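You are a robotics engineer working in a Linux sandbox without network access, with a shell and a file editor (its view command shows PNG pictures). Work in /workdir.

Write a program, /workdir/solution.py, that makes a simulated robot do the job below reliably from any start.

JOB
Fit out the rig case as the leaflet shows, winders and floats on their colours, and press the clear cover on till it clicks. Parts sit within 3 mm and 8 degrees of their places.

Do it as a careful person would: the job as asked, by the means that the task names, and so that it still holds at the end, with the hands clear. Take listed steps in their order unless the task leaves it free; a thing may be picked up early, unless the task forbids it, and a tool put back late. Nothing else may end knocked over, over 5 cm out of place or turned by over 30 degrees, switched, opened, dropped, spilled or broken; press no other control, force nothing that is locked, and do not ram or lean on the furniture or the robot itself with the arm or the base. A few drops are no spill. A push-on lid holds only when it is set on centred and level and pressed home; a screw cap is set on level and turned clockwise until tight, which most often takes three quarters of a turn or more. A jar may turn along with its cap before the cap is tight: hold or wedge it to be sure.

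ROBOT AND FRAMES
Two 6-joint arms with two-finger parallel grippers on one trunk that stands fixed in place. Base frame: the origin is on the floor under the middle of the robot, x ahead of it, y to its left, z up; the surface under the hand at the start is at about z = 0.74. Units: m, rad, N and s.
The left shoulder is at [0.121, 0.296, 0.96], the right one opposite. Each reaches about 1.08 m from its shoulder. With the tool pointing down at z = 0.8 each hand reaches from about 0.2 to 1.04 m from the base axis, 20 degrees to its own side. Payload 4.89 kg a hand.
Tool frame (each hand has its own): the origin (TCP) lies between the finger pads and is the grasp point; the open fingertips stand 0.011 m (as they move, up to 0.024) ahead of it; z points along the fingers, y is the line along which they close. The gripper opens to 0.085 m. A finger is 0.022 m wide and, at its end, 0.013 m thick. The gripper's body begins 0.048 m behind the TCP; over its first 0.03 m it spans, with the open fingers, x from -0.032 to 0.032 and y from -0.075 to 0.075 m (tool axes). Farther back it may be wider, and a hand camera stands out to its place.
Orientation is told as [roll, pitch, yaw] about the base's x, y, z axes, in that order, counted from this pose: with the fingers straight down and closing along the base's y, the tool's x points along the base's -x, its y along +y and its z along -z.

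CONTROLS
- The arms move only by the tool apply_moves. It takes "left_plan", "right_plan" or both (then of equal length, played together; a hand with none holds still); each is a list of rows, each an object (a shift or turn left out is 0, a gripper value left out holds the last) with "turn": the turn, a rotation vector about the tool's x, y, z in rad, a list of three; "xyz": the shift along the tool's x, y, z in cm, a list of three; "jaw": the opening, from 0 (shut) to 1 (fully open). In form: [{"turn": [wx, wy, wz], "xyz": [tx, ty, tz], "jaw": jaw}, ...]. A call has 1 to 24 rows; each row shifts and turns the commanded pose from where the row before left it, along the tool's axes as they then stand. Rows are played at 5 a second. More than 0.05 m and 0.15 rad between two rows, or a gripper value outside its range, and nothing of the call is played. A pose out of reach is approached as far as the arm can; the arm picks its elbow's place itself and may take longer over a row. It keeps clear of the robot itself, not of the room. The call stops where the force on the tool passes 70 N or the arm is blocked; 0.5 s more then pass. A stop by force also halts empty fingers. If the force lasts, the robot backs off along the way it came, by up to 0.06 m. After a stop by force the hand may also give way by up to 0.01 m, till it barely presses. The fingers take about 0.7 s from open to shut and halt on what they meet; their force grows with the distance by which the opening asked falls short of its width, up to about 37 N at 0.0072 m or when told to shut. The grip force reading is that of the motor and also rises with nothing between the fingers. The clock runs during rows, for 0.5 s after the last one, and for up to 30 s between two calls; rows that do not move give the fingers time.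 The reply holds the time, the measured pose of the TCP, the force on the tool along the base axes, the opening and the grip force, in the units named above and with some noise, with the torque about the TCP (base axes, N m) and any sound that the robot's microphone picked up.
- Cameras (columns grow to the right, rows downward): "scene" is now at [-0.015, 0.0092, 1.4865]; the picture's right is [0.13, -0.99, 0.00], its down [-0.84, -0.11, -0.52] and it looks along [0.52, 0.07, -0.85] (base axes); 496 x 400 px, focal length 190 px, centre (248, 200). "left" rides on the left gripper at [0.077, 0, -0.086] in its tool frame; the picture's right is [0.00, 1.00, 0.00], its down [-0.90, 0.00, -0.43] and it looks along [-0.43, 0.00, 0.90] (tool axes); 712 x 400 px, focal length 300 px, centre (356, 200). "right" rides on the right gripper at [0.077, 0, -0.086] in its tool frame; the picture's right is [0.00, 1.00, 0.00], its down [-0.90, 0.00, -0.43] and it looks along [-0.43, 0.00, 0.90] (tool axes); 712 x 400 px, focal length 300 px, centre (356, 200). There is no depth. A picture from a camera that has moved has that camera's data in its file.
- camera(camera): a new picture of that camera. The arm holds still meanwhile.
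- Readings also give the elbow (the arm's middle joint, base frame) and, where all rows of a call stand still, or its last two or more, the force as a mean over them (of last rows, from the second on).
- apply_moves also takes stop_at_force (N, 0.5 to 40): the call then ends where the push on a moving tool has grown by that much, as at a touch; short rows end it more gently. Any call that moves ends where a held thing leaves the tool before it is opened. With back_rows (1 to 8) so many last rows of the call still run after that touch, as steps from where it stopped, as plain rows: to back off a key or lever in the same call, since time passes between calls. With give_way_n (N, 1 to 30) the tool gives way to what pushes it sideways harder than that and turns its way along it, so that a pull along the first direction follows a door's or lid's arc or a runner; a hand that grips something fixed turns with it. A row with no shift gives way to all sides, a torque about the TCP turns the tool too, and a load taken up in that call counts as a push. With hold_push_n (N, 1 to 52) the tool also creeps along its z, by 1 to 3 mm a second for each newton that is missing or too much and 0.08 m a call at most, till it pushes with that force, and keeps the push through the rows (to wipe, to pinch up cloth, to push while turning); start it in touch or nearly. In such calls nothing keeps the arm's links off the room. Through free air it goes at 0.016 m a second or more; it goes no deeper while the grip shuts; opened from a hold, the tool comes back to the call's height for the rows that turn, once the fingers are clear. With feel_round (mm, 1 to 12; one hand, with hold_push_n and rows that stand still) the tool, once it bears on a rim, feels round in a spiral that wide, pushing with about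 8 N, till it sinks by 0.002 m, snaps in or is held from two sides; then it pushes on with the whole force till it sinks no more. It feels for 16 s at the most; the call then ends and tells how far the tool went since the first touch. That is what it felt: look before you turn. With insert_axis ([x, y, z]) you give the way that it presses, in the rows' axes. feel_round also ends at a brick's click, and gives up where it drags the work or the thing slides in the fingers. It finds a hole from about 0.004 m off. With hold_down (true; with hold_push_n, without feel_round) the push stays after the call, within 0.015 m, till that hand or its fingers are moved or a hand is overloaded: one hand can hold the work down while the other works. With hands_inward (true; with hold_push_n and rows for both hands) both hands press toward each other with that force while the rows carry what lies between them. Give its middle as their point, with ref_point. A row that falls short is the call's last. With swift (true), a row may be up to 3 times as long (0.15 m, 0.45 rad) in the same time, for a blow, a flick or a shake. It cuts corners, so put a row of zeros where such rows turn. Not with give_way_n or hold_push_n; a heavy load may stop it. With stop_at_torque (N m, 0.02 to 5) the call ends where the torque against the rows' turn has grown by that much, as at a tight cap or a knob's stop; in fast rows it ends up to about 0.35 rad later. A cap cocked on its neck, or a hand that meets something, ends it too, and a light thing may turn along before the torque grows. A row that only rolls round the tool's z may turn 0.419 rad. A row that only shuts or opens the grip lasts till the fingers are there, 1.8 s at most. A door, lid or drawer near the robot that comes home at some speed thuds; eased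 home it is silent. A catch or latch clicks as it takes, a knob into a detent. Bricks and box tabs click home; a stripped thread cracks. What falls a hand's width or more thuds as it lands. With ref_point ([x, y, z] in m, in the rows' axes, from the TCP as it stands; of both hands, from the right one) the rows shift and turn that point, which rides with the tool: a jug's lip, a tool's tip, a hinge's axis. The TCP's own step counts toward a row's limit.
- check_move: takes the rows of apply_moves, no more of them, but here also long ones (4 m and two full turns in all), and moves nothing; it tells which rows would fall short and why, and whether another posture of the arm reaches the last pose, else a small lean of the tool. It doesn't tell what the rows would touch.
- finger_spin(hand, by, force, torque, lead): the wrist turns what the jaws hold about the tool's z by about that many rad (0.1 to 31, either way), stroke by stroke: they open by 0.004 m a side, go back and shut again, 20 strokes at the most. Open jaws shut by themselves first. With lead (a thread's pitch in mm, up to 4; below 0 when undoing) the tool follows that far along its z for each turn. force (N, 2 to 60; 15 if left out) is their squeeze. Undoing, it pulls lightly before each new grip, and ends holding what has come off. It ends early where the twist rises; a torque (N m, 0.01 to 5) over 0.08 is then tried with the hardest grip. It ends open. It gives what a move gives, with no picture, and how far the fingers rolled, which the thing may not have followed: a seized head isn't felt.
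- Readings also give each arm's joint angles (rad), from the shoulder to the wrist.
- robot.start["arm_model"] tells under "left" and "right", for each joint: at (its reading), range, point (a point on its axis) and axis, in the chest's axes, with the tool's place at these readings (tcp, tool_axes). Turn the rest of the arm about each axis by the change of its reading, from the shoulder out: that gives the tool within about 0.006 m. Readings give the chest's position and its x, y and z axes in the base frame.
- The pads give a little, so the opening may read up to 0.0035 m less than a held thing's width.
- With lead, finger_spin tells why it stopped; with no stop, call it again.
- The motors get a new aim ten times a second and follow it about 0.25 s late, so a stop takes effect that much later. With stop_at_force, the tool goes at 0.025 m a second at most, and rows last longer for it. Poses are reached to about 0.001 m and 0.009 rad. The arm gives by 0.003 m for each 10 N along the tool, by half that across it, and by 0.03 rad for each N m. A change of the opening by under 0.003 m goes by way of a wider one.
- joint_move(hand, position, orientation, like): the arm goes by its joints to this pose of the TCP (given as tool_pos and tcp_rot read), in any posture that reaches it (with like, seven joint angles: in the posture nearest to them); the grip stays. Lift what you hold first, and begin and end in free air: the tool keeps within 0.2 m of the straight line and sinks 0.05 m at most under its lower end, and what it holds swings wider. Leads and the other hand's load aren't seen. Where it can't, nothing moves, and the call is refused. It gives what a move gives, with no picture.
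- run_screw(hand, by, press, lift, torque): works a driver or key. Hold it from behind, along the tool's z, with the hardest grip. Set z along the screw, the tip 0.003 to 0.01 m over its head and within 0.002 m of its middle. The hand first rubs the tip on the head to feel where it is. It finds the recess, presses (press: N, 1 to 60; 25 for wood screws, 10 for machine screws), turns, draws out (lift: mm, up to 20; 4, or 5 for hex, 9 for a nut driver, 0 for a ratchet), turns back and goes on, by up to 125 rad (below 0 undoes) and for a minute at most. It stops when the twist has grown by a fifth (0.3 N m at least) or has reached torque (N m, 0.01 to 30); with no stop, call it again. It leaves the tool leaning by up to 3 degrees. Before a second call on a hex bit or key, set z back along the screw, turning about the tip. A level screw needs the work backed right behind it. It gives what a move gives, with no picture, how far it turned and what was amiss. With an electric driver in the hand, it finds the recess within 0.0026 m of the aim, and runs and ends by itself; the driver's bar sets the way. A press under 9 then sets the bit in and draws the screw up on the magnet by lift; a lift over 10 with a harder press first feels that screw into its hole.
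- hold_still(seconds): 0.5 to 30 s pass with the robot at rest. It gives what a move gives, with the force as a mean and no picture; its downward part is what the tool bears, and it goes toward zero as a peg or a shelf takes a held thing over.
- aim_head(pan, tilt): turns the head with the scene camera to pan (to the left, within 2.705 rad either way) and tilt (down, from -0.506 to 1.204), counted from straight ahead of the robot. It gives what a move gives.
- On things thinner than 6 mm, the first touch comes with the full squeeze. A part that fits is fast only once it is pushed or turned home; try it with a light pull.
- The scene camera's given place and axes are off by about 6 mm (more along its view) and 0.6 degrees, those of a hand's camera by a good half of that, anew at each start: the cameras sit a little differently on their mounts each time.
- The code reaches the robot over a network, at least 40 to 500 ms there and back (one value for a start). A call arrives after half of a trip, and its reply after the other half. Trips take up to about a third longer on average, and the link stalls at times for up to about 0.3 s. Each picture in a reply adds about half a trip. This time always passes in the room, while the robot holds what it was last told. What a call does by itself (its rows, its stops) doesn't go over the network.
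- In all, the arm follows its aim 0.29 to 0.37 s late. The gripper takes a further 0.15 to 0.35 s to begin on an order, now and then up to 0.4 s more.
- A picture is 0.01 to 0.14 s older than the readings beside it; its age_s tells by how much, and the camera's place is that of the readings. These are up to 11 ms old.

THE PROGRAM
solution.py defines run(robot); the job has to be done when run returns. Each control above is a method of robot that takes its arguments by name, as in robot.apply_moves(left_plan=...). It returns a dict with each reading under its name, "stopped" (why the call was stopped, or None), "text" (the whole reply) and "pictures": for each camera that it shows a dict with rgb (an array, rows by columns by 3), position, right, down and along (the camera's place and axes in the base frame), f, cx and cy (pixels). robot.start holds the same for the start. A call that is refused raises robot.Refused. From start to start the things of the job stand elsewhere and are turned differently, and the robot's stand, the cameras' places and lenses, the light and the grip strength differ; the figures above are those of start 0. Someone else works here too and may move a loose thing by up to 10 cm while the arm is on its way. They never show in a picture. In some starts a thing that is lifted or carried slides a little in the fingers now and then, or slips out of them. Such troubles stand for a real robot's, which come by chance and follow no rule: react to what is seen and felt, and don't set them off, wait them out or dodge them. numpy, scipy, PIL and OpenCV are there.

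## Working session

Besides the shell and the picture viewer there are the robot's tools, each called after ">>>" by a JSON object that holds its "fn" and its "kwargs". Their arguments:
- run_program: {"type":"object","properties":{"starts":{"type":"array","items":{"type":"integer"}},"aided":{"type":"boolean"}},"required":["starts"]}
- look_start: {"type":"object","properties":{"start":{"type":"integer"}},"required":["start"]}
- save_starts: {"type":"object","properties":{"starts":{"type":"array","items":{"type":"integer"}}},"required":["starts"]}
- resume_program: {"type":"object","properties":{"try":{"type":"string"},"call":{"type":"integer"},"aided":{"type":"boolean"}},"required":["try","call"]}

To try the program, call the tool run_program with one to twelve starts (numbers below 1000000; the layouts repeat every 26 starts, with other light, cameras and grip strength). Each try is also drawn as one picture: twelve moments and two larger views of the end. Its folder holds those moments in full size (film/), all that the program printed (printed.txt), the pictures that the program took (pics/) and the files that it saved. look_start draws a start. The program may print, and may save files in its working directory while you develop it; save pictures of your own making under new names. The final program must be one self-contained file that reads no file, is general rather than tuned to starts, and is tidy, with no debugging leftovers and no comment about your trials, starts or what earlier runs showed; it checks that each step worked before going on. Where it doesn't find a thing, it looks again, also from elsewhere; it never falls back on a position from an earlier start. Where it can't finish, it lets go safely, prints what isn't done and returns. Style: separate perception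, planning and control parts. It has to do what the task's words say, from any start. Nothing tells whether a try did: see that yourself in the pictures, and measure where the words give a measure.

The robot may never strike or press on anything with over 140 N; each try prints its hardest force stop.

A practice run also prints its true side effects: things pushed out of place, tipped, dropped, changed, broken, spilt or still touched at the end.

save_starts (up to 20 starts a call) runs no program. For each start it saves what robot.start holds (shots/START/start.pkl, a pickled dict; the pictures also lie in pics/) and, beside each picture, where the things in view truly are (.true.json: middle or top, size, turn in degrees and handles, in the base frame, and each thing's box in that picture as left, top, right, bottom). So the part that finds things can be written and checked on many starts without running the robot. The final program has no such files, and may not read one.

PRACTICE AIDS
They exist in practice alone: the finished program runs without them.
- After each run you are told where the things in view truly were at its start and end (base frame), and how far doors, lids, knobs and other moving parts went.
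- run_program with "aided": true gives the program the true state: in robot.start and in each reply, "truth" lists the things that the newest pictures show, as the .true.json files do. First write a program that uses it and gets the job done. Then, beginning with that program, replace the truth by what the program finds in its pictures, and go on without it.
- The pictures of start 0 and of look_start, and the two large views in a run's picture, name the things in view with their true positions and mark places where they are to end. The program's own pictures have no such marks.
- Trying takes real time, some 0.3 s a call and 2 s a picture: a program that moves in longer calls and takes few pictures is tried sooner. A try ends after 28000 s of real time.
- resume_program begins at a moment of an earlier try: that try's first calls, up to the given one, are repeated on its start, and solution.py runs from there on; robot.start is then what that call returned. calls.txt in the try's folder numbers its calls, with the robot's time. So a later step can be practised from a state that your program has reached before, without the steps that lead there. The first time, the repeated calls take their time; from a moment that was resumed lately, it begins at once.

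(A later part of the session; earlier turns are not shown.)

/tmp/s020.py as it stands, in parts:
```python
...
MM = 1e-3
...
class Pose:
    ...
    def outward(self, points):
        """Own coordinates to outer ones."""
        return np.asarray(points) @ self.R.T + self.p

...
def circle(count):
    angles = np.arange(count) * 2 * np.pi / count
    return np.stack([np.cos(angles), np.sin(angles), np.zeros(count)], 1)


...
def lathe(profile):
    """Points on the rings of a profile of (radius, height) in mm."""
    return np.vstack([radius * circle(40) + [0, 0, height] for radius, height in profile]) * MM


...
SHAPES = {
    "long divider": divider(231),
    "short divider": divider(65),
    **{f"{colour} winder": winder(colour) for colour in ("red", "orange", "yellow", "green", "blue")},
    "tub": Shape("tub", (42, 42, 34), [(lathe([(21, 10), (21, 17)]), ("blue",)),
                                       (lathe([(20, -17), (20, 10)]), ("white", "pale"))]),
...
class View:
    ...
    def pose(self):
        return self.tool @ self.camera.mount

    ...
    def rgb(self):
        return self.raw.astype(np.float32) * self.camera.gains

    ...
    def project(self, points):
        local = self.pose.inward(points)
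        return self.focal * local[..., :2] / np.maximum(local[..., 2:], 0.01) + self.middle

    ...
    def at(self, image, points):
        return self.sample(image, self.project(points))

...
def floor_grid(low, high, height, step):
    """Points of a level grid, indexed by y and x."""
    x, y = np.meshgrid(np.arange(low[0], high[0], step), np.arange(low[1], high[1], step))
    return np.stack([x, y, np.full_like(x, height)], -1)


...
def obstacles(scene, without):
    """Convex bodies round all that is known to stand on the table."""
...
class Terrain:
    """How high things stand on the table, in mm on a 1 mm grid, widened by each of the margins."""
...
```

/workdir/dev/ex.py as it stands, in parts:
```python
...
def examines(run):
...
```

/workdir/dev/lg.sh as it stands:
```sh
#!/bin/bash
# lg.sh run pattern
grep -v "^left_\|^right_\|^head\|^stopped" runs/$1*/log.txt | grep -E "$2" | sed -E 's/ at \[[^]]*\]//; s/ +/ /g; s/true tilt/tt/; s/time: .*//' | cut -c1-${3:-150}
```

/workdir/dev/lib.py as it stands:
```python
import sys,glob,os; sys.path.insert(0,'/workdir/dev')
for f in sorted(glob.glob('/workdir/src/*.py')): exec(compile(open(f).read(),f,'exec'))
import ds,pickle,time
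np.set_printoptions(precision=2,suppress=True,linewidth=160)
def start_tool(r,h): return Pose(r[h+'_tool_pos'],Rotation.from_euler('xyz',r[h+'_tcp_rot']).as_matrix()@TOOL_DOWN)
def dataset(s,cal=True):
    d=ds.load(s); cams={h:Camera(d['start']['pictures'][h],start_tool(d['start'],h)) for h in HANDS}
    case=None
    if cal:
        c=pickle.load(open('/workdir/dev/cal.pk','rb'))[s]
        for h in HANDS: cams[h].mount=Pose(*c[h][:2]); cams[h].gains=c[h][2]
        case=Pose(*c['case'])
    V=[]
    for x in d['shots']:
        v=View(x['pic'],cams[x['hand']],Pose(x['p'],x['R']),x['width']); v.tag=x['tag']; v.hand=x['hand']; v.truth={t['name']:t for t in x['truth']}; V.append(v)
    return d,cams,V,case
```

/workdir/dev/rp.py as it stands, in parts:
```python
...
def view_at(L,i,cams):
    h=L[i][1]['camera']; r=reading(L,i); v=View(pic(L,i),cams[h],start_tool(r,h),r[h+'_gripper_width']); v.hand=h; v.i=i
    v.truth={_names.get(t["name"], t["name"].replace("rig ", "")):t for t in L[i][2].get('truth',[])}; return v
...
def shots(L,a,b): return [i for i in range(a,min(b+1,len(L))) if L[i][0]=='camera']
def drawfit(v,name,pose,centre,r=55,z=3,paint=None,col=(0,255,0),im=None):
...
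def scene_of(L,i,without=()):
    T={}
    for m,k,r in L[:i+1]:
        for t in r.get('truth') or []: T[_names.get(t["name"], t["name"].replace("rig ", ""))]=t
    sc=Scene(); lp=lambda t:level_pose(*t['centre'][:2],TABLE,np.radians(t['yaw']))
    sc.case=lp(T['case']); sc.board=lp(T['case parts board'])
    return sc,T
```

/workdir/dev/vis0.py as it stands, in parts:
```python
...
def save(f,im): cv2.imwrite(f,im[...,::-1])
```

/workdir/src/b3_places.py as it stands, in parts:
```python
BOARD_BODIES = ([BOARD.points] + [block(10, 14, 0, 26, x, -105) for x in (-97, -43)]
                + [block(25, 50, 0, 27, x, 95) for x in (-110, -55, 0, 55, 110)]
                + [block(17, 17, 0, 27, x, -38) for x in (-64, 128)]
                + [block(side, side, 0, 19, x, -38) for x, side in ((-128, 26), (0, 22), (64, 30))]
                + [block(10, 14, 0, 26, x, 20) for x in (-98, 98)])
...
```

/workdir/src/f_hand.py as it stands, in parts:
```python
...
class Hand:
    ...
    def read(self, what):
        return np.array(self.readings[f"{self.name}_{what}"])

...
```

```bash
cd /workdir; cat dev/dump.py dev/ex.py dev/t_ex.py; for r in 115 120 122 118 129; do echo == $r; dev/lg.sh 021_start$r "DROP|can't|wrong|slipped|touched|examine (small|medium|large|orange f|white f|short)" 170 | head -50; done
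```

```text
# dump.py RUN : replay with the run's own solution and pickle every examine's views and scene
import sys,os,glob,pickle,copy
run=sys.argv[1]; d=glob.glob(f'/workdir/runs/{run}*')[0]; src=open(sys.argv[2]).read()
_rp=open('/workdir/dev/rp.py').read(); os.chdir(d); _RUN=run
exec(src); exec(_rp[_rp.index('def load_log'):_rp.index('_w=open')]); exec(_rp[_rp.index('class Done'):_rp.index('def reading')])
def plain(sc):
    f=lambda p: p and (p.p,p.R)
    return dict(case=f(sc.case),board=f(sc.board),leaflet=f(sc.leaflet),poses={k:f(v) for k,v in sc.poses.items()},seats={k:f(v) for k,v in sc.seats.items()},seated=set(sc.seated))
out=[]; _fc=Scene.fit_closely
def fc(self,name,views,guess):
    r=_fc(self,name,views,guess); out.append(dict(i=_T['n'],name=name,scene=plain(self),guess=(guess.p,guess.R),got=(r[0],r[1] and (r[1].p,r[1].R)),truth=_truth.get(name))); return r
Scene.fit_closely=fc
print=lambda *a,**k:None
job,L=replay(_RUN)
pickle.dump(dict(ex=out,cams={h:(c.camera.mount.p,c.camera.mount.R,c.camera.gains) for h,c in job.hands.items()}),open(f'/workdir/dev/ex_{_RUN}.pk','wb'))
sys.stdout.write(f'{_RUN} {len(out)} {_T["n"]} of {len(L)}\n')
exec(open('/workdir/dev/rp.py').read())
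def unplain(d):
    f=lambda p: p and Pose(*p); sc=Scene(); sc.case,sc.board,sc.leaflet=f(d['case']),f(d['board']),f(d['leaflet'])
    sc.poses={k:f(v) for k,v in d['poses'].items()}; sc.seats={k:f(v) for k,v in d['seats'].items()}; sc.seated=set(d['seated']); return sc
def examines(run):
    D=pickle.load(open(f'/workdir/dev/ex_{run}.pk','rb')); L=load_log(run); cams={}
    for h,(p,R,g) in D['cams'].items():
        c=Camera.__new__(Camera); c.mount=c.given=Pose(p,R); c.gains=g; cams[h]=c
    r=L[0][2]; chest=Pose(r["chest position"], np.array(r["chest axes"]).T); arms={h:Kinematics(r["arm_model"][h],chest) for h in HANDS}
    for e in D['ex']:
        idx=shots(L,e['i']-14,e['i'])[-2:]
        e['views']=lambda idx=idx:[view_at(L,i,cams) for i in idx]; e['sc']=unplain(e['scene']); e['guess']=Pose(*e['guess']); e['pose']=e['got'][1] and Pose(*e['got'][1]); e['arms']=arms; e['run']=run; e['L']=L; e['cams']=cams
        yield e
exec(open('/workdir/dev/ex.py').read())
import re
for run in sys.argv[2:]:
    for e in examines(run):
        if not re.search(sys.argv[1],e['name']) or not e['truth']: continue
        t0=time.time(); s,p=e['sc'].fit_closely(e['name'],e['views'](),e['guess']); t=e['truth']
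        f=lambda s,p: f"{s:.2f} {((p.p-t['centre'])*1000).round(1)} tilt {np.degrees(np.arccos(p.axis[2].clip(-1,1))):.0f}" if p else 'none'
        print(run[-2:],e['i'],e['name'][:6],f(s,p),'| was',f(e['got'][0],e['pose']),'| tt',t['tilt'],round(time.time()-t0))
== 115
 [73] examine small sinker 0.72 tilt 5.0 yaw 1.4 | err [ 0.3 0.1 -3.4] tt 0 yaw -73.0
 [85] DROP lift small sinker
 [94] examine small sinker 0.65 tilt 0.0 yaw -3.1 | err [ 0.1 -0.1 -0. ] tt 0 yaw -91.0
 [107] DROP way small sinker
 [116] examine small sinker 0.78 tilt 90.0 yaw 155.0 | err [ 0.3 -0.6 0. ] tt 90 yaw -112.0
small sinker: the fingers can't get at it
 [122] examine medium sinker 0.73 tilt 0.0 yaw 29.6 | err [ 0.1 0.1 -0. ] tt 0 yaw -93.0
 [135] DROP lift medium sinker
 [144] examine medium sinker 0.72 tilt 0.0 yaw 29.9 | err [ 0.1 -0.6 -0. ] tt 0 yaw -106.0
 [156] DROP way medium sinker
 [165] examine medium sinker 0.36 tilt 63.4 yaw 39.3 | err [-20.9 -78.1 13.7] tt 90 yaw -78.0
 [192] examine medium sinker 0.53 tilt 85.5 yaw -78.5 | err [ 50.5 -100.9 -1. ] tt 90 yaw -78.0
medium sinker: the fingers can't get at it
 [198] examine large sinker 0.64 tilt 1.8 yaw 5.7 | err [ 0.4 0.2 -1.8] tt 0 yaw 176.0
 [210] DROP lift large sinker
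 [219] examine large sinker 0.01 tilt 2.9 yaw -51.4 | err [-28. -62.6 9. ] tt 90 yaw 133.0
 [236] examine large sinker 0.65 tilt 90.0 yaw 28.9 | err [0.2 0.3 0. ] tt 90 yaw 133.0
large sinker: it slipped out of the fingers
 [257] examine large sinker 0.14 tilt 90.0 yaw -166.5 | err [ 9.5 -22.9 -0. ] tt 90 yaw -30.0
 [272] examine large sinker 0.62 tilt 90.0 yaw 64.1 | err [0.7 0.2 0. ] tt 90 yaw -30.0
 [300] examine large sinker 0.63 tilt 90.0 yaw 80.5 | err [ 0.8 0.5 -0. ] tt 90 yaw -30.0
 [322] examine large sinker 0.78 tilt 89.9 yaw -73.8 | err [-0.4 -1. -0.1] tt 90 yaw -30.0
 [347] examine large sinker 0.69 tilt 0.0 yaw -5.2 | err [-0.1 0.2 -0. ] tt 0 yaw -57.0
 [361] DROP way large sinker
 [370] examine large sinker 0.11 tilt 90.0 yaw -83.8 | err [42.5 80.6 9. ] tt 90 yaw -121.0
 [385] examine large sinker 0.56 tilt 90.0 yaw -49.3 | err [-0.1 0.2 -0. ] tt 90 yaw -121.0
 [451] examine large sinker 0.77 tilt 90.0 yaw 29.8 | err [ 0.7 0.2 -2.4] tt 90 yaw -150.0
 [473] examine large sinker 0.69 tilt 0.2 yaw 93.0 | err [ 0.1 0.5 -0.4] tt 0 yaw -111.0
 [509] examine small sinker 0.77 tilt 90.0 yaw 159.5 | err [-0.1 -0.3 0. ] tt 90 yaw -112.0
small sinker: the fingers can't get at it
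 [515] examine medium sinker 0.49 tilt 85.5 yaw -78.7 | err [ 38.4 -56.1 -1. ] tt 90 yaw -93.0
medium sinker: the fingers can't get at it
 [527] examine small sinker 0.76 tilt 90.0 yaw 164.0 | err [ 0.5 -0.2 0. ] tt 90 yaw -112.0
small sinker: the fingers can't get at it
 [533] examine medium sinker 0.50 tilt 85.5 yaw -78.4 | err [ 35.8 -56.4 -1. ] tt 90 yaw -93.0
medium sinker: the fingers can't get at it
== 120
 [96] DROP lift tub
 [149] examine orange float 0.86 tilt 0.0 yaw -3.9 | err [0.2 0.1 0. ] tt 0 yaw -47.0
 [164] DROP lift orange float
 [173] examine orange float 0.81 tilt 0.0 yaw 5.7 | err [ 0.2 -0.5 0. ] tt 0 yaw -38.0
 [187] DROP way orange float
 [196] examine orange float none
 [211] examine orange float 0.67 tilt 90.0 yaw 39.6 | err [-1.1 -0.3 -0.6] tt 90 yaw 134.0
orange float: the fingers can't get at it
 [217] examine white float 0.82 tilt 1.1 yaw 0.1 | err [ 0.1 -0.1 2.2] tt 0 yaw -7.0
 [229] DROP lift white float
 [238] examine white float 0.63 tilt 90.0 yaw 65.2 | err [ 1.2 0.1 -0.6] tt 90 yaw -103.0
 [260] examine white float 0.66 tilt 90.0 yaw 59.7 | err [ 0.9 -1.6 0.4] tt 90 yaw -150.0
 [315] examine white float 0.70 tilt 90.0 yaw 171.7 | err [ 1.4 -0.4 0.4] tt 90 yaw -90.0
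 [360] DROP way white float
 [369] examine white float 0.15 tilt 90.0 yaw -13.0 | err [ -48.8 -132.5 -4.6] tt 99 yaw -163.0
 [399] examine white float 0.65 tilt 90.0 yaw -66.7 | err [ 0.5 -1.2 -0.6] tt 99 yaw -163.0
 [506] examine white float 0.70 tilt 99.8 yaw -139.0 | err [-0.1 -1.7 1.8] tt 99 yaw -161.0
 [555] examine orange float 0.69 tilt 90.0 yaw -27.3 | err [-0.7 0.5 -0.6] tt 90 yaw 58.0
orange float: the fingers can't get at it
 [571] examine orange float 0.70 tilt 90.0 yaw -31.5 | err [-1. 0.2 -0.6] tt 90 yaw 58.0
orange float: the fingers can't get at it
== 122
 [70] examine small sinker 0.75 tilt 0.0 yaw 15.8 | err [ 0.3 -0. 0. ] tt 0 yaw 14.0
 [84] DROP lift small sinker
 [93] examine small sinker 0.66 tilt 0.0 yaw 3.4 | err [ 0.6 0. -0. ] tt 0 yaw 7.0
 [124] examine medium sinker 0.67 tilt 90.0 yaw -90.9 | err [ 0.3 0.1 -0. ] tt 90 yaw -4.0
 [153] examine medium sinker 0.68 tilt 90.0 yaw -93.9 | err [ 0.4 0.1 -0. ] tt 90 yaw -4.0
 [175] examine medium sinker 0.70 tilt 89.9 yaw 117.8 | err [ 0.1 0.6 -0.1] tt 90 yaw -150.0
 [199] examine medium sinker 0.68 tilt 2.9 yaw -8.1 | err [ 0.3 -0.4 -2.8] tt 0 yaw 135.0
 [212] DROP lift medium sinker
 [221] examine medium sinker 0.61 tilt 90.0 yaw 142.1 | err [ 1.4 -0.4 0. ] tt 90 yaw -132.0
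 [245] examine medium sinker 0.73 tilt 83.1 yaw 55.2 | err [ 0.9 -0.6 -1.7] tt 90 yaw 30.0
 [268] examine medium sinker 0.64 tilt 0.1 yaw 66.6 | err [ 0.5 -0.7 -0. ] tt 0 yaw -152.0
 [298] examine large sinker 0.61 tilt 2.1 yaw 27.9 | err [ 0.3 -0.1 -2.3] tt 0 yaw 41.0
 [310] DROP lift large sinker
 [319] examine large sinker 0.72 tilt 90.0 yaw -52.1 | err [ 0.4 -0.5 -0. ] tt 90 yaw 39.0
large sinker: the fingers can't get at it
 [325] examine orange float 0.79 tilt 0.6 yaw 9.8 | err [ 0. -0.1 1.9] tt 0 yaw 30.0
 [337] DROP lift orange float
 [346] examine orange float 0.57 tilt 90.0 yaw 179.9 | err [-0.6 -0.5 -0.6] tt 90 yaw -87.0
orange float: the fingers can't get at it
 [352] examine white float 0.65 tilt 0.0 yaw -14.4 | err [1.1 0.8 0. ] tt 0 yaw -28.0
 [364] DROP lift white float
 [373] examine white float 0.02 tilt 1.8 yaw 14.7 | err [-57.4 40.4 7. ] tt 90 yaw -90.0
 [403] examine white float 0.52 tilt 90.0 yaw -163.3 | err [ 0.5 0.1 -0.6] tt 90 yaw -90.0
white float: the fingers can't get at it
 [419] examine large sinker 0.64 tilt 90.0 yaw 130.0 | err [-0. 0.2 0. ] tt 90 yaw 39.0
 touched [-1.33 -1.01 36.22]
large sinker: the fingers touched something on the way down
 [444] examine large sinker 0.74 tilt 90.0 yaw -108.9 | err [-0.3 0.1 0. ] tt 90 yaw 39.0
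 touched [ 0.56 -1.6 35.92]
large sinker: the fingers touched something on the way down
 [467] examine large sinker 0.73 tilt 90.0 yaw -57.0 | err [-0.1 0.1 0. ] tt 90 yaw 39.0
 touched [-0.14 -0.11 18.72]
large sinker: the fingers touched something on the way down
 [497] examine large sinker 0.72 tilt 90.0 yaw -140.5 | err [-0.2 0.1 0. ] tt 90 yaw 39.0
 touched [-0.82 0.43 17.42]
large sinker: the fingers touched something on the way down
 [528] examine large sinker 0.77 tilt 90.0 yaw -131.1 | err [-0.1 -0. 0. ] tt 90 yaw 39.0
large sinker: the fingers can't get at it
 [534] examine large sinker 0.77 tilt 90.0 yaw -85.7 | err [-0.1 0.1 0. ] tt 90 yaw 39.0
 [557] examine large sinker 0.70 tilt 90.0 yaw 104.2 | err [ 0.3 -0.6 -0. ] tt 90 yaw 30.0
 [593] examine large sinker 0.64 tilt 1.6 yaw 14.3 | err [ 0. -0.1 -1.9] tt 0 yaw 45.0
 [620] examine orange float 0.57 tilt 90.0 yaw 108.7 | err [-1.1 -0.5 -0.6] tt 90 yaw -87.0
orange float: the fingers can't get at it
 [626] examine white float 0.53 tilt 90.0 yaw 176.1 | err [ 0.9 0.1 -0.6] tt 90 yaw -90.0
white float: the fingers can't get at it
 [642] examine orange float 0.58 tilt 90.0 yaw 63.6 | err [-0.9 -0.5 -0.6] tt 90 yaw -87.0
orange float: the fingers can't get at it
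 [648] examine white float 0.52 tilt 90.0 yaw 10.2 | err [ 0.9 0.1 -0.6] tt 90 yaw -90.0
white float: the fingers can't get at it
== 118
 [95] DROP way long divider
 [152] examine short divider 0.68 tilt 0.0 yaw -89.9 | err [0.2 0.4 0.2] tt 0 yaw -90.0
short divider: it slipped out of the fingers
 [169] examine short divider 0.68 tilt 0.0 yaw -90.1 | err [-0.3 0.4 -0. ] tt 0 yaw -90.0
 [181] DROP lift short divider
 [190] examine short divider 0.73 tilt 92.7 yaw 34.1 | err [-0.5 0.1 1.5] tt 84 yaw -146.0
 [219] examine short divider 0.72 tilt 81.7 yaw 34.3 | err [-0.7 0.4 0.3] tt 84 yaw -146.0
 [247] examine short divider 0.80 tilt 81.7 yaw 34.2 | err [-0.6 0.3 0.5] tt 84 yaw -146.0
short divider: the fingers can't get at it
 [289] examine short divider 0.84 tilt 81.7 yaw 34.1 | err [-0.7 0.4 -0.2] tt 84 yaw -146.0
short divider: the fingers can't get at it
 [357] examine short divider 0.84 tilt 81.7 yaw 34.0 | err [-0.8 0.4 0.5] tt 84 yaw -146.0
short divider: the fingers can't get at it
== 129
 [104] examine short divider 0.67 tilt 0.0 yaw -89.9 | err [ 0.2 -0.2 0.4] tt 0 yaw -90.0
 [150] examine short divider 0.63 tilt 0.0 yaw 4.0 | err [-1.1 0.3 0.9] tt 0 yaw -176.0
 [171] DROP case red winder
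 [282] DROP case tub
 [372] examine medium sinker 0.71 tilt 0.0 yaw 29.5 | err [-0.3 -0.4 -0. ] tt 0 yaw -9.0
medium sinker: it slipped out of the fingers
 [390] examine medium sinker 0.72 tilt 4.7 yaw 9.6 | err [-0.2 -0.5 -3.3] tt 0 yaw -1.0
 [402] DROP case medium sinker
 [411] examine medium sinker 0.49 tilt 13.3 yaw -159.3 | err [-23.2 25.8 10.5] tt 90 yaw 2.0
medium sinker: the grip had the wrong width
 [429] examine medium sinker 0.47 tilt 13.3 yaw -164.7 | err [-24. 27.2 10.5] tt 90 yaw 2.0
medium sinker: the grip had the wrong width
 [450] examine medium sinker 0.47 tilt 90.0 yaw -35.0 | err [ 3.8 -0.4 0. ] tt 90 yaw 2.0
medium sinker: the fingers can't get at it
 [456] examine medium sinker 0.46 tilt 90.0 yaw -27.8 | err [ 4.2 -0.3 0. ] tt 90 yaw 2.0
medium sinker: the fingers can't get at it
 [464] examine white float 0.71 tilt 1.5 yaw -4.3 | err [0.4 0.3 2.1] tt 0 yaw 164.0
 [477] DROP case white float
 [486] examine white float 0.61 tilt 5.8 yaw -2.5 | err [-0.2 -0.8 2.7] tt 6 yaw 124.0
 [502] examine medium sinker 0.60 tilt 20.4 yaw 118.8 | err [-19.7 -14.3 5.9] tt 90 yaw 2.0
medium sinker: the fingers can't get at it
 [518] examine medium sinker 0.60 tilt 20.4 yaw 128.8 | err [-19.6 -14.6 5.9] tt 90 yaw 2.0
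medium sinker: the fingers can't get at it
```

View /workdir/runs/021_start114/film.png

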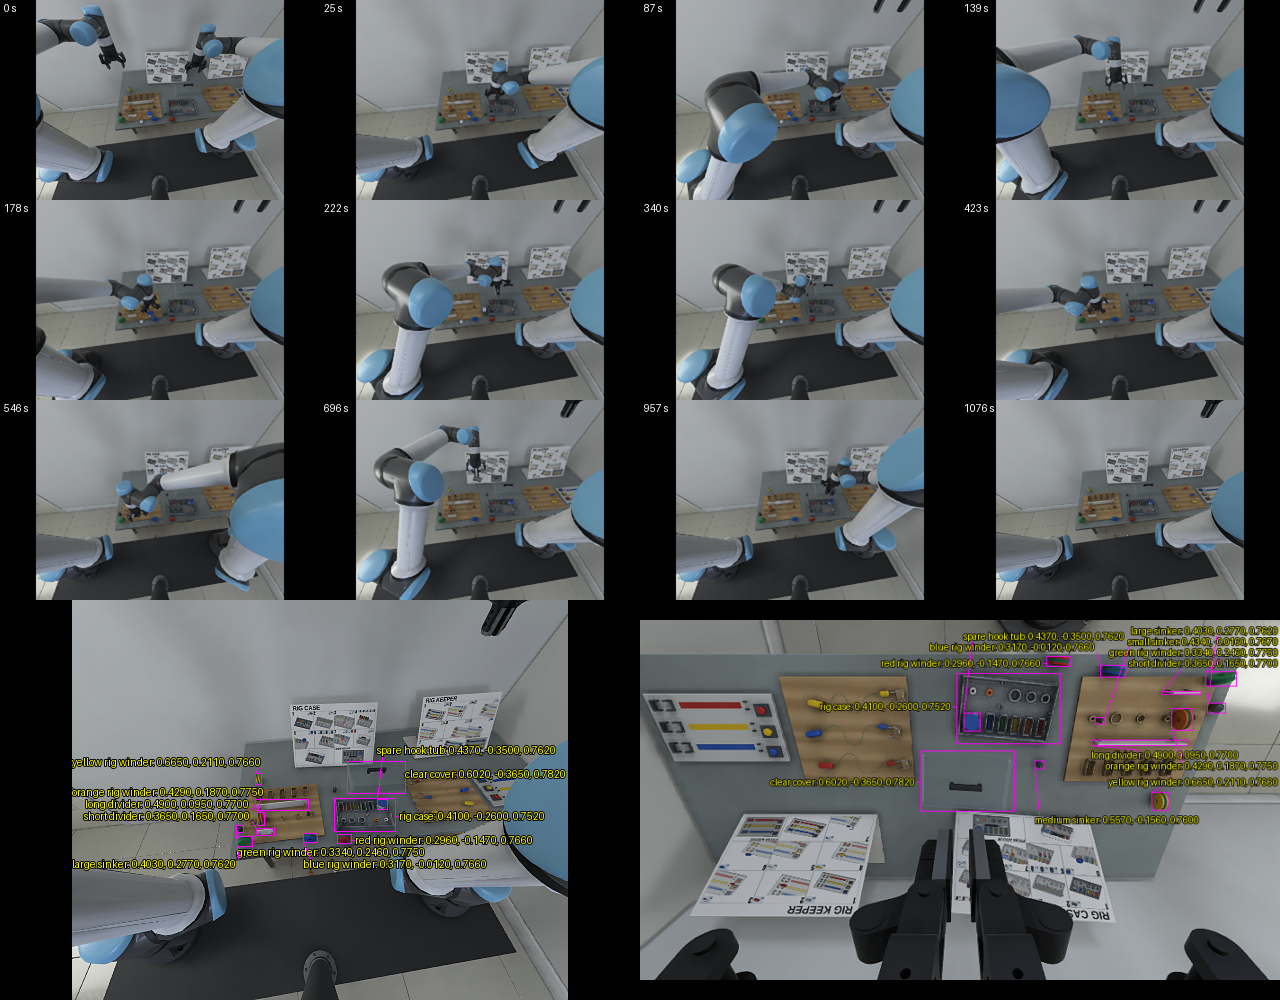

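```bash
cd /workdir && cat dev/rp.py; (for r in 115 120; do python3 dev/dump.py 021_start$r dev/sol_021.py; done) & (for r in 122 118 129; do python3 dev/dump.py 021_start$r dev/sol_021.py; done); wait
```

```text
exec(open('/workdir/dev/lib.py').read())
def load_log(run):
    d=glob.glob(f'/workdir/runs/{run}*')[0]
    L=pickle.load(open(d+'/log.pk','rb'))
    for m,k,r in L:
        for p in (r.get('pictures') or {}).values(): p['png']=p['rgb']; p['rgb']=None
    return L
def pic(L,i,c=None):
    r=L[i][2]['pictures']; p=dict(r[c or L[i][1]['camera']]); p['rgb']=cv2.imdecode(p['png'],1); return p
_w=open('/workdir/dev/wrap.py').read(); exec(_w[:_w.index('class _Rec')])
class Done(Exception): pass
class Replay:
    class Refused(Exception): pass
    def __init__(s,L,upto=None): s.L=L; s.i=0; s.upto=upto or len(L)-1; s.start=s.rep(0)
    def rep(s,i):
        d=dict(s.L[i][2])
        if d.get('pictures'): d['pictures']={c:pic(s.L,i,c) for c in d['pictures']}
        for t in d.get("truth") or []: _truth[_names.get(t["name"], t["name"].replace("rig ", ""))] = t
        _T['n']=i; return d
    def __getattr__(s,m):
        def f(**k):
            s.i+=1
            if s.i>s.upto: raise Done()
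            if s.L[s.i][0]!=m: print('DIVERGED at',s.i,m,s.L[s.i][0]); raise Done()
            return s.rep(s.i)
        return f
def replay(run,upto=None):
    L=load_log(run); job=Job(Replay(L,upto))
    try: job.do()
    except Done: pass
    return job,L
def reading(L,i):
    while 'left_tool_pos' not in L[i][2]: i-=1
    return L[i][2]
def view_at(L,i,cams):
    h=L[i][1]['camera']; r=reading(L,i); v=View(pic(L,i),cams[h],start_tool(r,h),r[h+'_gripper_width']); v.hand=h; v.i=i
    v.truth={_names.get(t["name"], t["name"].replace("rig ", "")):t for t in L[i][2].get('truth',[])}; return v
def cams_of(run):
    f=f'/tmp/cams_{run}.pk'
    if not os.path.exists(f):
        L=load_log(run); hands={}
        rb=Replay(L); rd=dict(rb.start); out={}
        for h in HANDS:
            c=Camera(rd['pictures'][h],start_tool(rd,h)); idx=[i for i,(m,k,r) in enumerate(L) if m=='camera' and k['camera']==h][:8]
            V=[view_at(L,i,{h:c}) for i in idx]; V=[v for v in V if v.pose.p[2]<1.05][:6]
            t=[v.truth['case'] for v in V if 'case' in v.truth][0]; g=level_pose(*t['centre'][:2],TABLE,np.radians(t['yaw']))
            case,sc=fit_case(V,[fit_case([v],[spot_case([v],*around(g.p,0.05))])[0] for v in V],calibrate=True)
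            out[h]=(c.mount.p,c.mount.R,white_balance(V,case))
        pickle.dump(out,open(f,'wb'))
    o=pickle.load(open(f,'rb')); cams={}
    for h in HANDS:
        c=Camera.__new__(Camera); c.mount=c.given=Pose(*o[h][:2]); c.gains=o[h][2]; cams[h]=c
    return cams
def crop(v,p,r=60,z=3):
    c=np.round(v.project(np.array(p))).astype(int); im=np.pad(np.clip(v.rgb*110/np.median(v.rgb),0,255),((400,400),(400,400),(0,0)))
    c=np.clip(c,-300,[1000,700])
    return cv2.resize(im[c[1]+400-r:c[1]+400+r,c[0]+400-r:c[0]+400+r],None,fx=z,fy=z,interpolation=cv2.INTER_CUBIC).clip(0,255)
def shots(L,a,b): return [i for i in range(a,min(b+1,len(L))) if L[i][0]=='camera']
def drawfit(v,name,pose,centre,r=55,z=3,paint=None,col=(0,255,0),im=None):
    c=np.round(v.project(np.array(centre))).astype(int)
    if im is None:
        if paint is None: im=crop(v,centre,r,z)
        else: im=np.dstack([cv2.resize(np.pad(paint*255,400)[c[1]+400-r:c[1]+400+r,c[0]+400-r:c[0]+400+r],None,fx=z,fy=z)]*3)
    im=np.ascontiguousarray(im).astype(np.uint8)
    if pose is not None:
        for pts,_,_ in outline(v,SHAPES[name],pose,3):
            for p in (v.project(pts)-c+r+0.5)*z: cv2.circle(im,(int(p[0]),int(p[1])),1,col,-1)
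    return im
def scene_of(L,i,without=()):
    T={}
    for m,k,r in L[:i+1]:
        for t in r.get('truth') or []: T[_names.get(t["name"], t["name"].replace("rig ", ""))]=t
    sc=Scene(); lp=lambda t:level_pose(*t['centre'][:2],TABLE,np.radians(t['yaw']))
    sc.case=lp(T['case']); sc.board=lp(T['case parts board'])
    return sc,T
021_start115 24 539 of 542
021_start122 29 658 of 661
021_start120 15 581 of 584
021_start118 11 419 of 422
Still running in the background as job /tmp/bash_jobs.1000/d4a82740659c (pid 8520).
```

```bash
cd /workdir && sed -n 1,200p src/b1_models.py; sed -n 1,75p src/c1_camera.py | grep -n "finger\|lead" ; grep -n "def finger_boxes" -A22 src/*.py; grep -n "def fingertip_lead" -A6 src/*.py
```

```text
# ---------------------------------------------------------------- shapes of the things

TABLE = 0.74
FULL_OPENING = 0.085

# The case, in mm from its middle on the table. Rings are x, y, top and outer radius.
CUPS = np.array([[-93.1, -38, 21.5, 11.15], [-56, -38, 21.5, 13.15], [-15, -38, 21.5, 15.15]])
POSTS = np.array([[50, -38, 19.5, 8.1], [92, -38, 19.5, 8.1]])
TUB_RING = np.array([87, 36, 17.5, 25.2])
RINGS = np.vstack([CUPS, POSTS, TUB_RING])
POCKETS = np.array([[-97.0 + 34 * k, 36] for k in range(5)])
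POCKET_SIDE = (11.5, 20.0, 22.4)
RIM = (119.8, 71.9, 22.7)


def circle(count):
    angles = np.arange(count) * 2 * np.pi / count
    return np.stack([np.cos(angles), np.sin(angles), np.zeros(count)], 1)


def case_edges():
    """Points on the outer top edges of the case's walls, with their outward directions."""
    points, outward = [], []
    for x, y, top, radius in RINGS:
        rays = circle(int(3 * radius) + 8)
        points.append([x, y, top] + radius * rays)
        outward.append(rays)

    def straight(middle, direction, half, spacing):
        along = np.cross(UP, direction)
        points.append(middle + np.outer(np.arange(-half, half + 0.01, spacing), along))
        outward.append(np.tile(direction, (len(points[-1]), 1)))

    for sign in (-1.0, 1.0):
        straight([sign * RIM[0], 0, RIM[2]], [sign, 0, 0], 65, 5)
        straight([0, sign * RIM[1], RIM[2]], [0, sign, 0], 115, 5)
        for x, y in POCKETS:
            straight([x + sign * POCKET_SIDE[0], y, POCKET_SIDE[2]], [sign, 0, 0], 16, 4)
    return np.vstack(points) * MM, np.vstack(outward)


def box_corners(low, high):
    return np.array(list(itertools.product(*zip(low, high))), float)


def fingertip_lead(opening):
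    """How far the fingertips stand ahead of the TCP at this opening."""
    sine = (opening / 2 - 5.2 * MM) / (57.15 * MM)
    return 24.4 * MM - 57.15 * MM * (1 - np.sqrt(1 - sine ** 2))


def finger_boxes(opening):
    """Boxes (low and high corner, tool frame) round both fingers and their links."""
    pad, tip = opening / 2 / MM, fingertip_lead(opening) / MM
    boxes = [((-11, pad, tip - 6), (11, pad + 10, tip)),
             ((-11, pad, tip - 42), (11, pad + 13, tip - 6)),
             ((-18, max(pad - 6, 0), tip - 58), (18, pad + 33, tip - 40)),
             ((-19, 0, -100), (19, max(pad + 33, 66), tip - 54))]
    mirrored = [((a[0], -b[1], a[2]), (b[0], -a[1], b[2])) for a, b in boxes]
    return np.array(boxes + mirrored) * MM
48:    "lead": lambda r, b, v: (below(np.log(v) + LA * greenness(r, b) + LB * warmth(r, b), LC, LD)
src/b1_models.py:54:def finger_boxes(opening):
src/b1_models.py-55-    """Boxes (low and high corner, tool frame) round both fingers and their links."""
src/b1_models.py-56-    pad, tip = opening / 2 / MM, fingertip_lead(opening) / MM
src/b1_models.py-57-    boxes = [((-11, pad, tip - 6), (11, pad + 10, tip)),
src/b1_models.py-58-             ((-11, pad, tip - 42), (11, pad + 13, tip - 6)),
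src/b1_models.py-59-             ((-18, max(pad - 6, 0), tip - 58), (18, pad + 33, tip - 40)),
src/b1_models.py-60-             ((-19, 0, -100), (19, max(pad + 33, 66), tip - 54))]
src/b1_models.py-61-    mirrored = [((a[0], -b[1], a[2]), (b[0], -a[1], b[2])) for a, b in boxes]
src/b1_models.py-62-    return np.array(boxes + mirrored) * MM
src/b1_models.py:48:def fingertip_lead(opening):
src/b1_models.py-49-    """How far the fingertips stand ahead of the TCP at this opening."""
src/b1_models.py-50-    sine = (opening / 2 - 5.2 * MM) / (57.15 * MM)
src/b1_models.py-51-    return 24.4 * MM - 57.15 * MM * (1 - np.sqrt(1 - sine ** 2))
src/b1_models.py-52-
src/b1_models.py-53-
src/b1_models.py-54-def finger_boxes(opening):
```

```bash
cd /workdir && cat > dev/t_stuck.py <<'E'
exec(open('/workdir/dev/ex.py').read())
cases=[('021_start115',116),('021_start115',192),('021_start120',211),('021_start122',319),('021_start122',346),('021_start122',403),('021_start118',289)]
if len(sys.argv)>1: cases=[(a.split(':')[0],int(a.split(':')[1])) for a in sys.argv[1:]]
rows=[]
for run,i in cases:
    e=min(examines(run),key=lambda e:abs(e['i']-i)); V=e['views'](); sc=e['sc']; p=e['pose']; n=e['name']
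    ims=[drawfit(v,n,p,p.p,r=75,z=2) for v in V]
    T=Terrain(obstacles(sc,[n])); c=np.round((p.p[:2]-T.CORNER)/MM).astype(int)
    h=T.heights[c[1]-75:c[1]+75,c[0]-75:c[0]+75]; im=cv2.resize(np.dstack([h*4]*3),None,fx=2,fy=2,interpolation=0)
    for pts,_ in SHAPES[n].pieces:
        hull=cv2.convexHull(np.round(((p.outward(pts)[:,:2]-T.CORNER)/MM-c+75)*2).astype(np.int32)); cv2.polylines(im,[hull],True,(0,255,0))
    im=np.ascontiguousarray(im.transpose(1,0,2)[::-1,::-1]); cv2.putText(im,f"{run[-3:]} {e['i']} {n}",(2,14),0,0.5,(255,255,0))
    rows.append(np.vstack(ims+[im]))
from PIL import Image
Image.fromarray(np.hstack(rows).astype(np.uint8)).save('/workdir/v/a.png')
E
python3 dev/t_stuck.py 021_start115:116 021_start115:192 021_start120:211 021_start122:319 021_start122:403 021_start118:289
```

```text
(no output)
```

View /workdir/v/a.png

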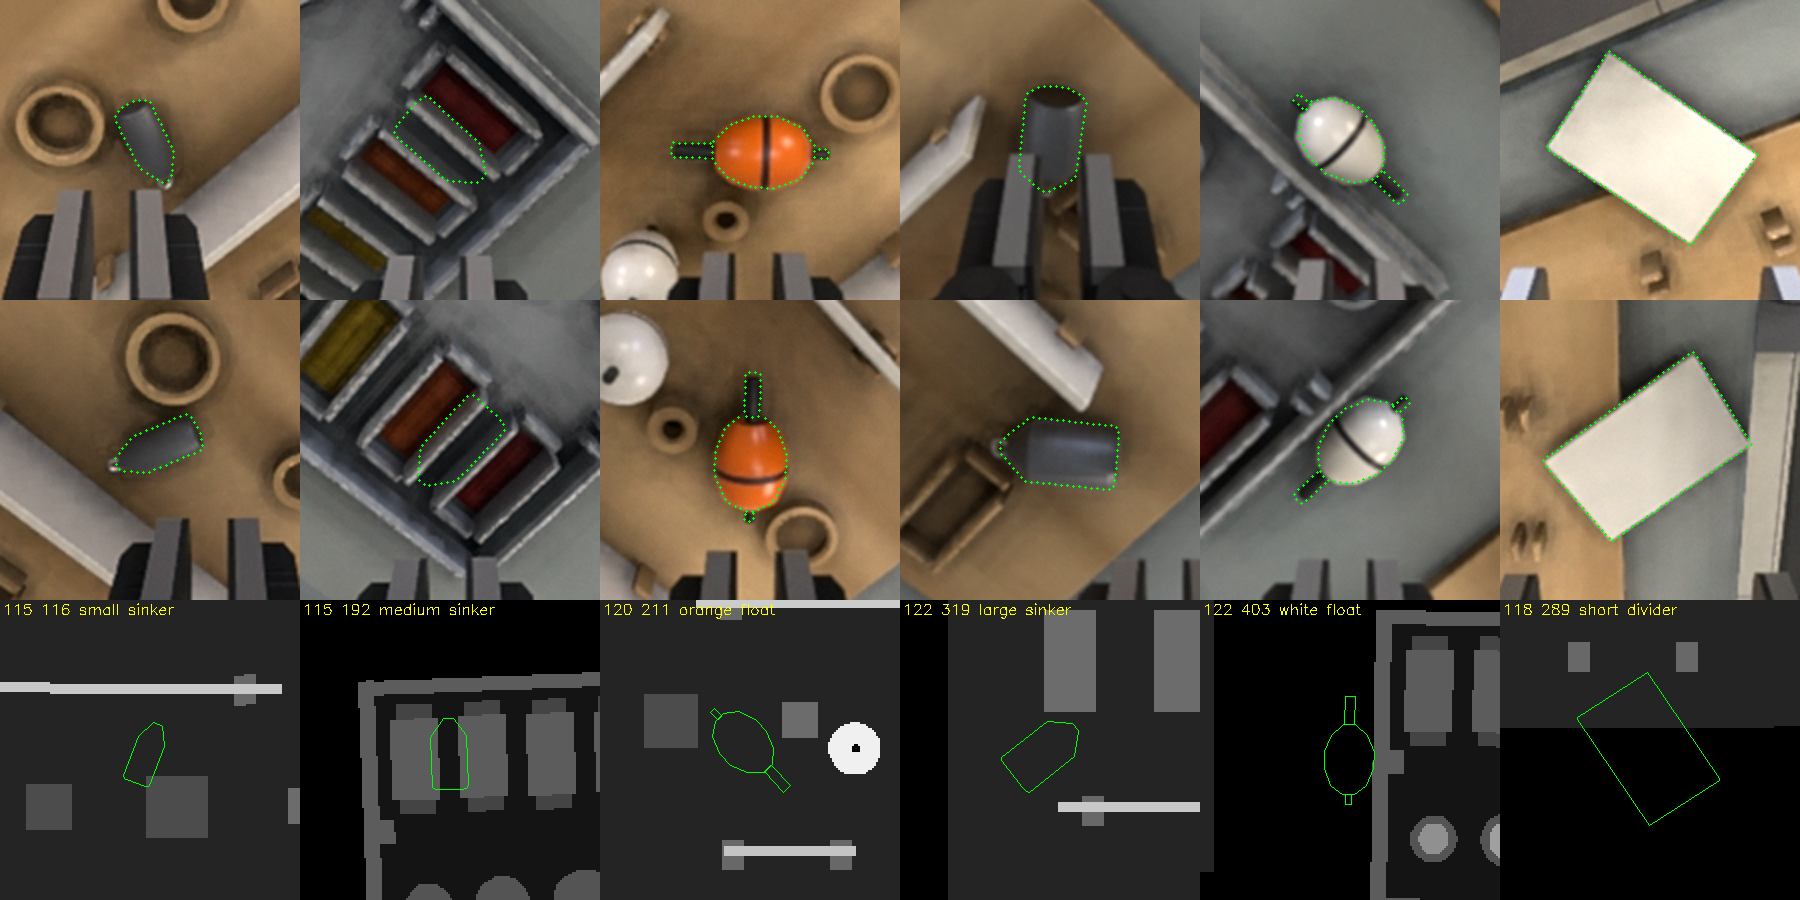

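```bash
cd /workdir && cat > dev/t_board.py <<'E'
exec(open('/workdir/dev/ex.py').read())
from PIL import Image
E=list(examines('021_start115'))
ims=[]
for k in (1,9):
    e=E[k]; sc=e['sc']
    for v in e['views']():
        im=cv2.resize(np.clip(v.rgb*120/np.median(v.rgb),0,255),None,fx=1.4,fy=1.4,interpolation=cv2.INTER_CUBIC).clip(0,255).astype(np.uint8)
        bodies=[lathe([(r,9),(r,t)])+[x*MM,-0.038,0] for x,r,t in ((-128,13,19),(-64,8.5,27),(0,11,19),(64,15,19),(128,8.5,27))]
        for b in bodies:
            for p in v.project(sc.board.outward(b[40::2])): cv2.circle(im,tuple(int(x) for x in (p+.5)*1.4),1,(0,255,0),-1)
        for b in BOARD_BODIES[1:8]+BOARD_BODIES[-2:]:
            p=(v.project(sc.board.outward(b[[1,3,7,5]]))+.5)*1.4
            if np.abs(p).max()<2000: cv2.polylines(im,[p.astype(np.int32)],True,(255,0,255))
        ims.append(im)
Image.fromarray(np.vstack([np.hstack(ims[:2]),np.hstack(ims[2:])])).save('/workdir/v/a.png')
E
python3 dev/t_board.py
```

```text
(no output)
```

View /workdir/v/a.png

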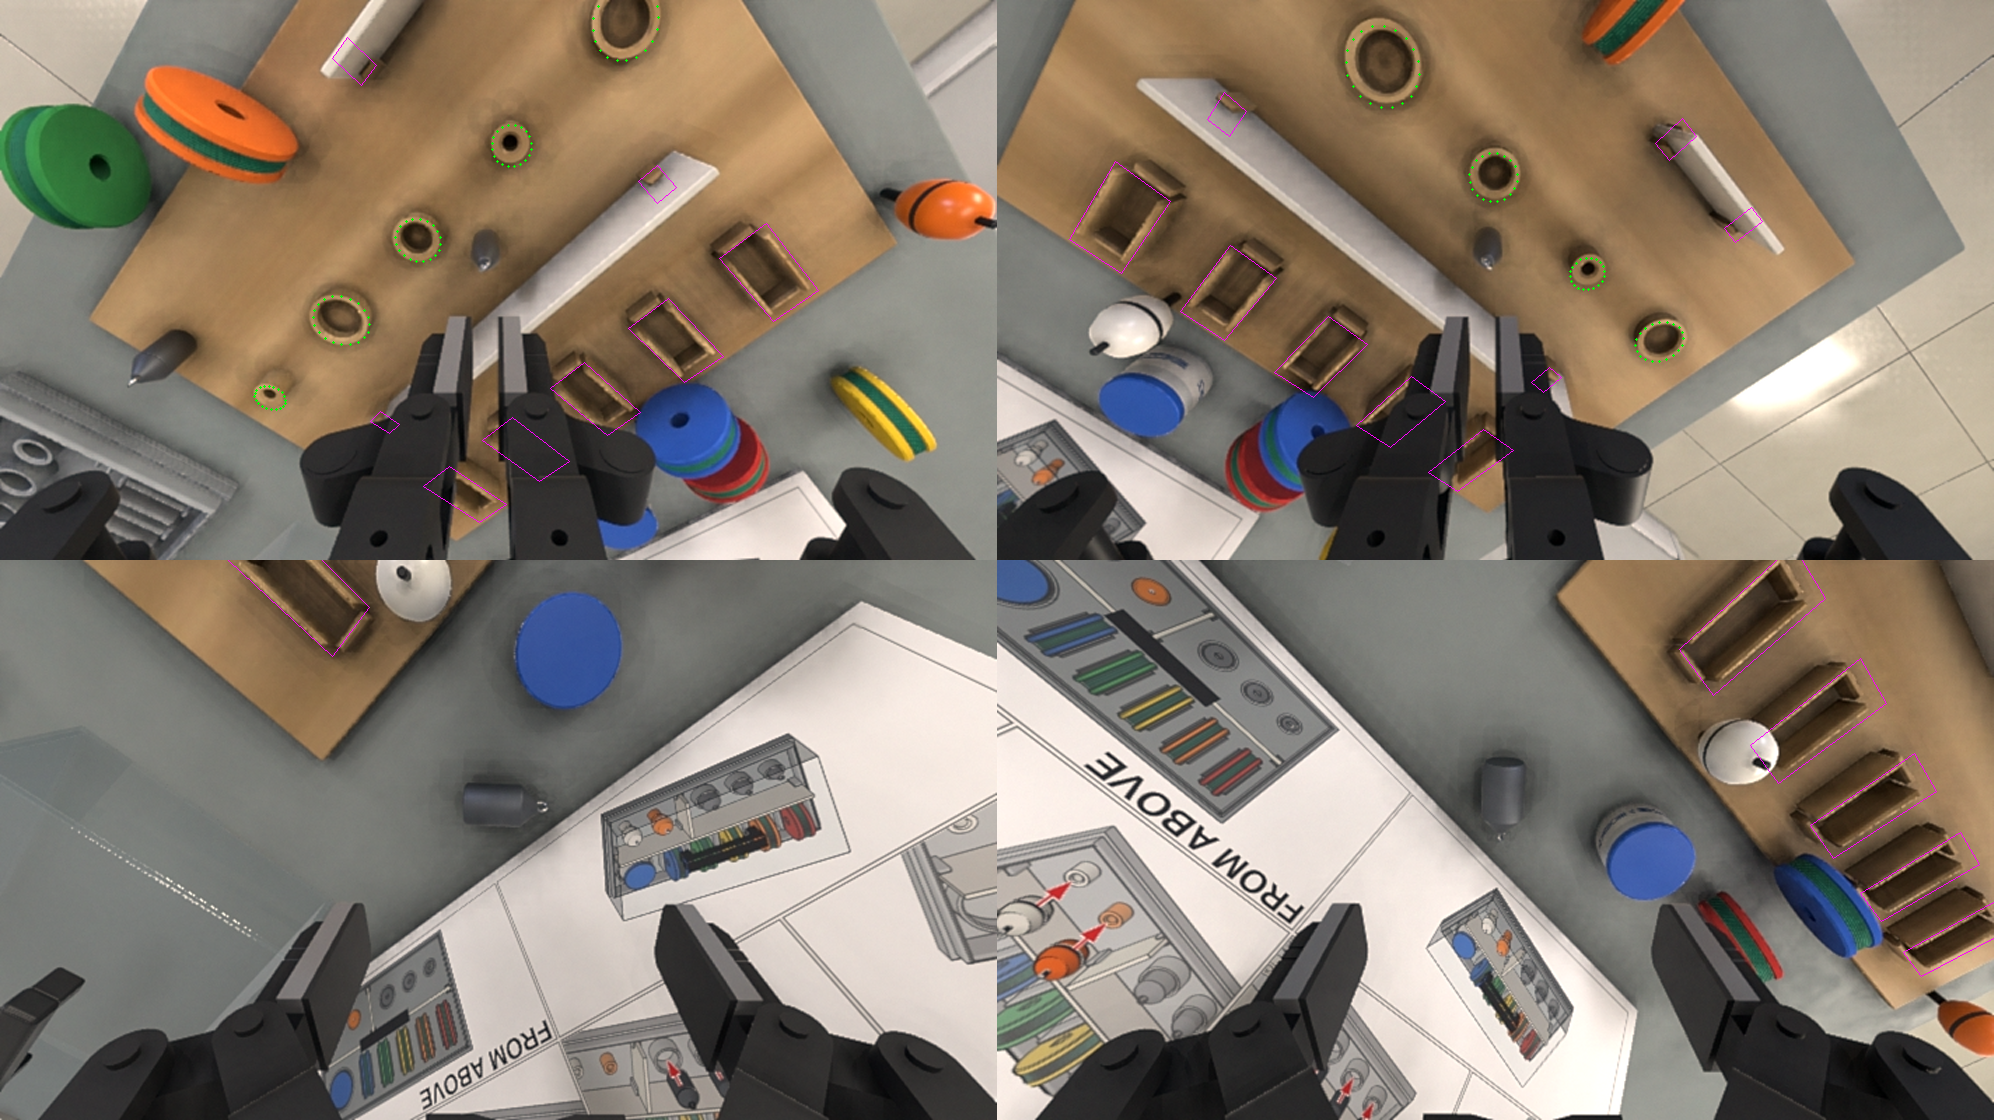

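```bash
cd /workdir && cat > dev/t_board2.py <<'E'
exec(open('/workdir/dev/ex.py').read())
from PIL import Image
E=list(examines('021_start115')); L=E[0]['L']; cams=E[0]['cams']
sc0,T=scene_of(L,100); board=sc0.board; print(board.p,E[1]['sc'].board.p)
V=[view_at(L,i,cams) for i in shots(L,60,540)]
spots={'cup-128':(-128,-38),'post-64':(-64,-38),'cup0':(0,-38),'cup64':(64,-38),'post128':(128,-38),'rack-110':(-110,95),'rack55':(55,95),'fork':(-97,-105)}
rows=[]
for n,(x,y) in spots.items():
    c=board.outward(np.array([x,y,20])*MM); R=32
    W=sorted([v for v in V if v.at(v.clear,c+0.025*circle(8)).min()>0.9],key=lambda v:np.linalg.norm(v.pose.p-c))[:14]
    row=[]
    for h in (15,17,19,21,23,25,27,29):
        g=board.outward(floor_grid((x-R,y-R),(x+R,y+R),h,0.4)*MM)
        ims=np.array([v.at(v.rgb.astype(np.float32),g) for v in W]); ims/=ims.mean((1,2,3),keepdims=True)
        m=np.ascontiguousarray(np.clip(np.median(ims,0)*130,0,255).astype(np.uint8)); cv2.putText(m,f"{h}",(2,14),0,0.5,(255,255,0)); 
        for k in range(-3,4): m[80+25*k,78:82]=(0,255,0); m[78:82,80+25*k]=(0,255,0)
        row.append(m[:160,:160])
    rows.append(np.hstack(row))
Image.fromarray(np.vstack(rows)).save('/workdir/v/a.png')
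E
python3 dev/t_board2.py
```

```text
[0.42 0.04 0.74] [0.42 0.05 0.74]
```

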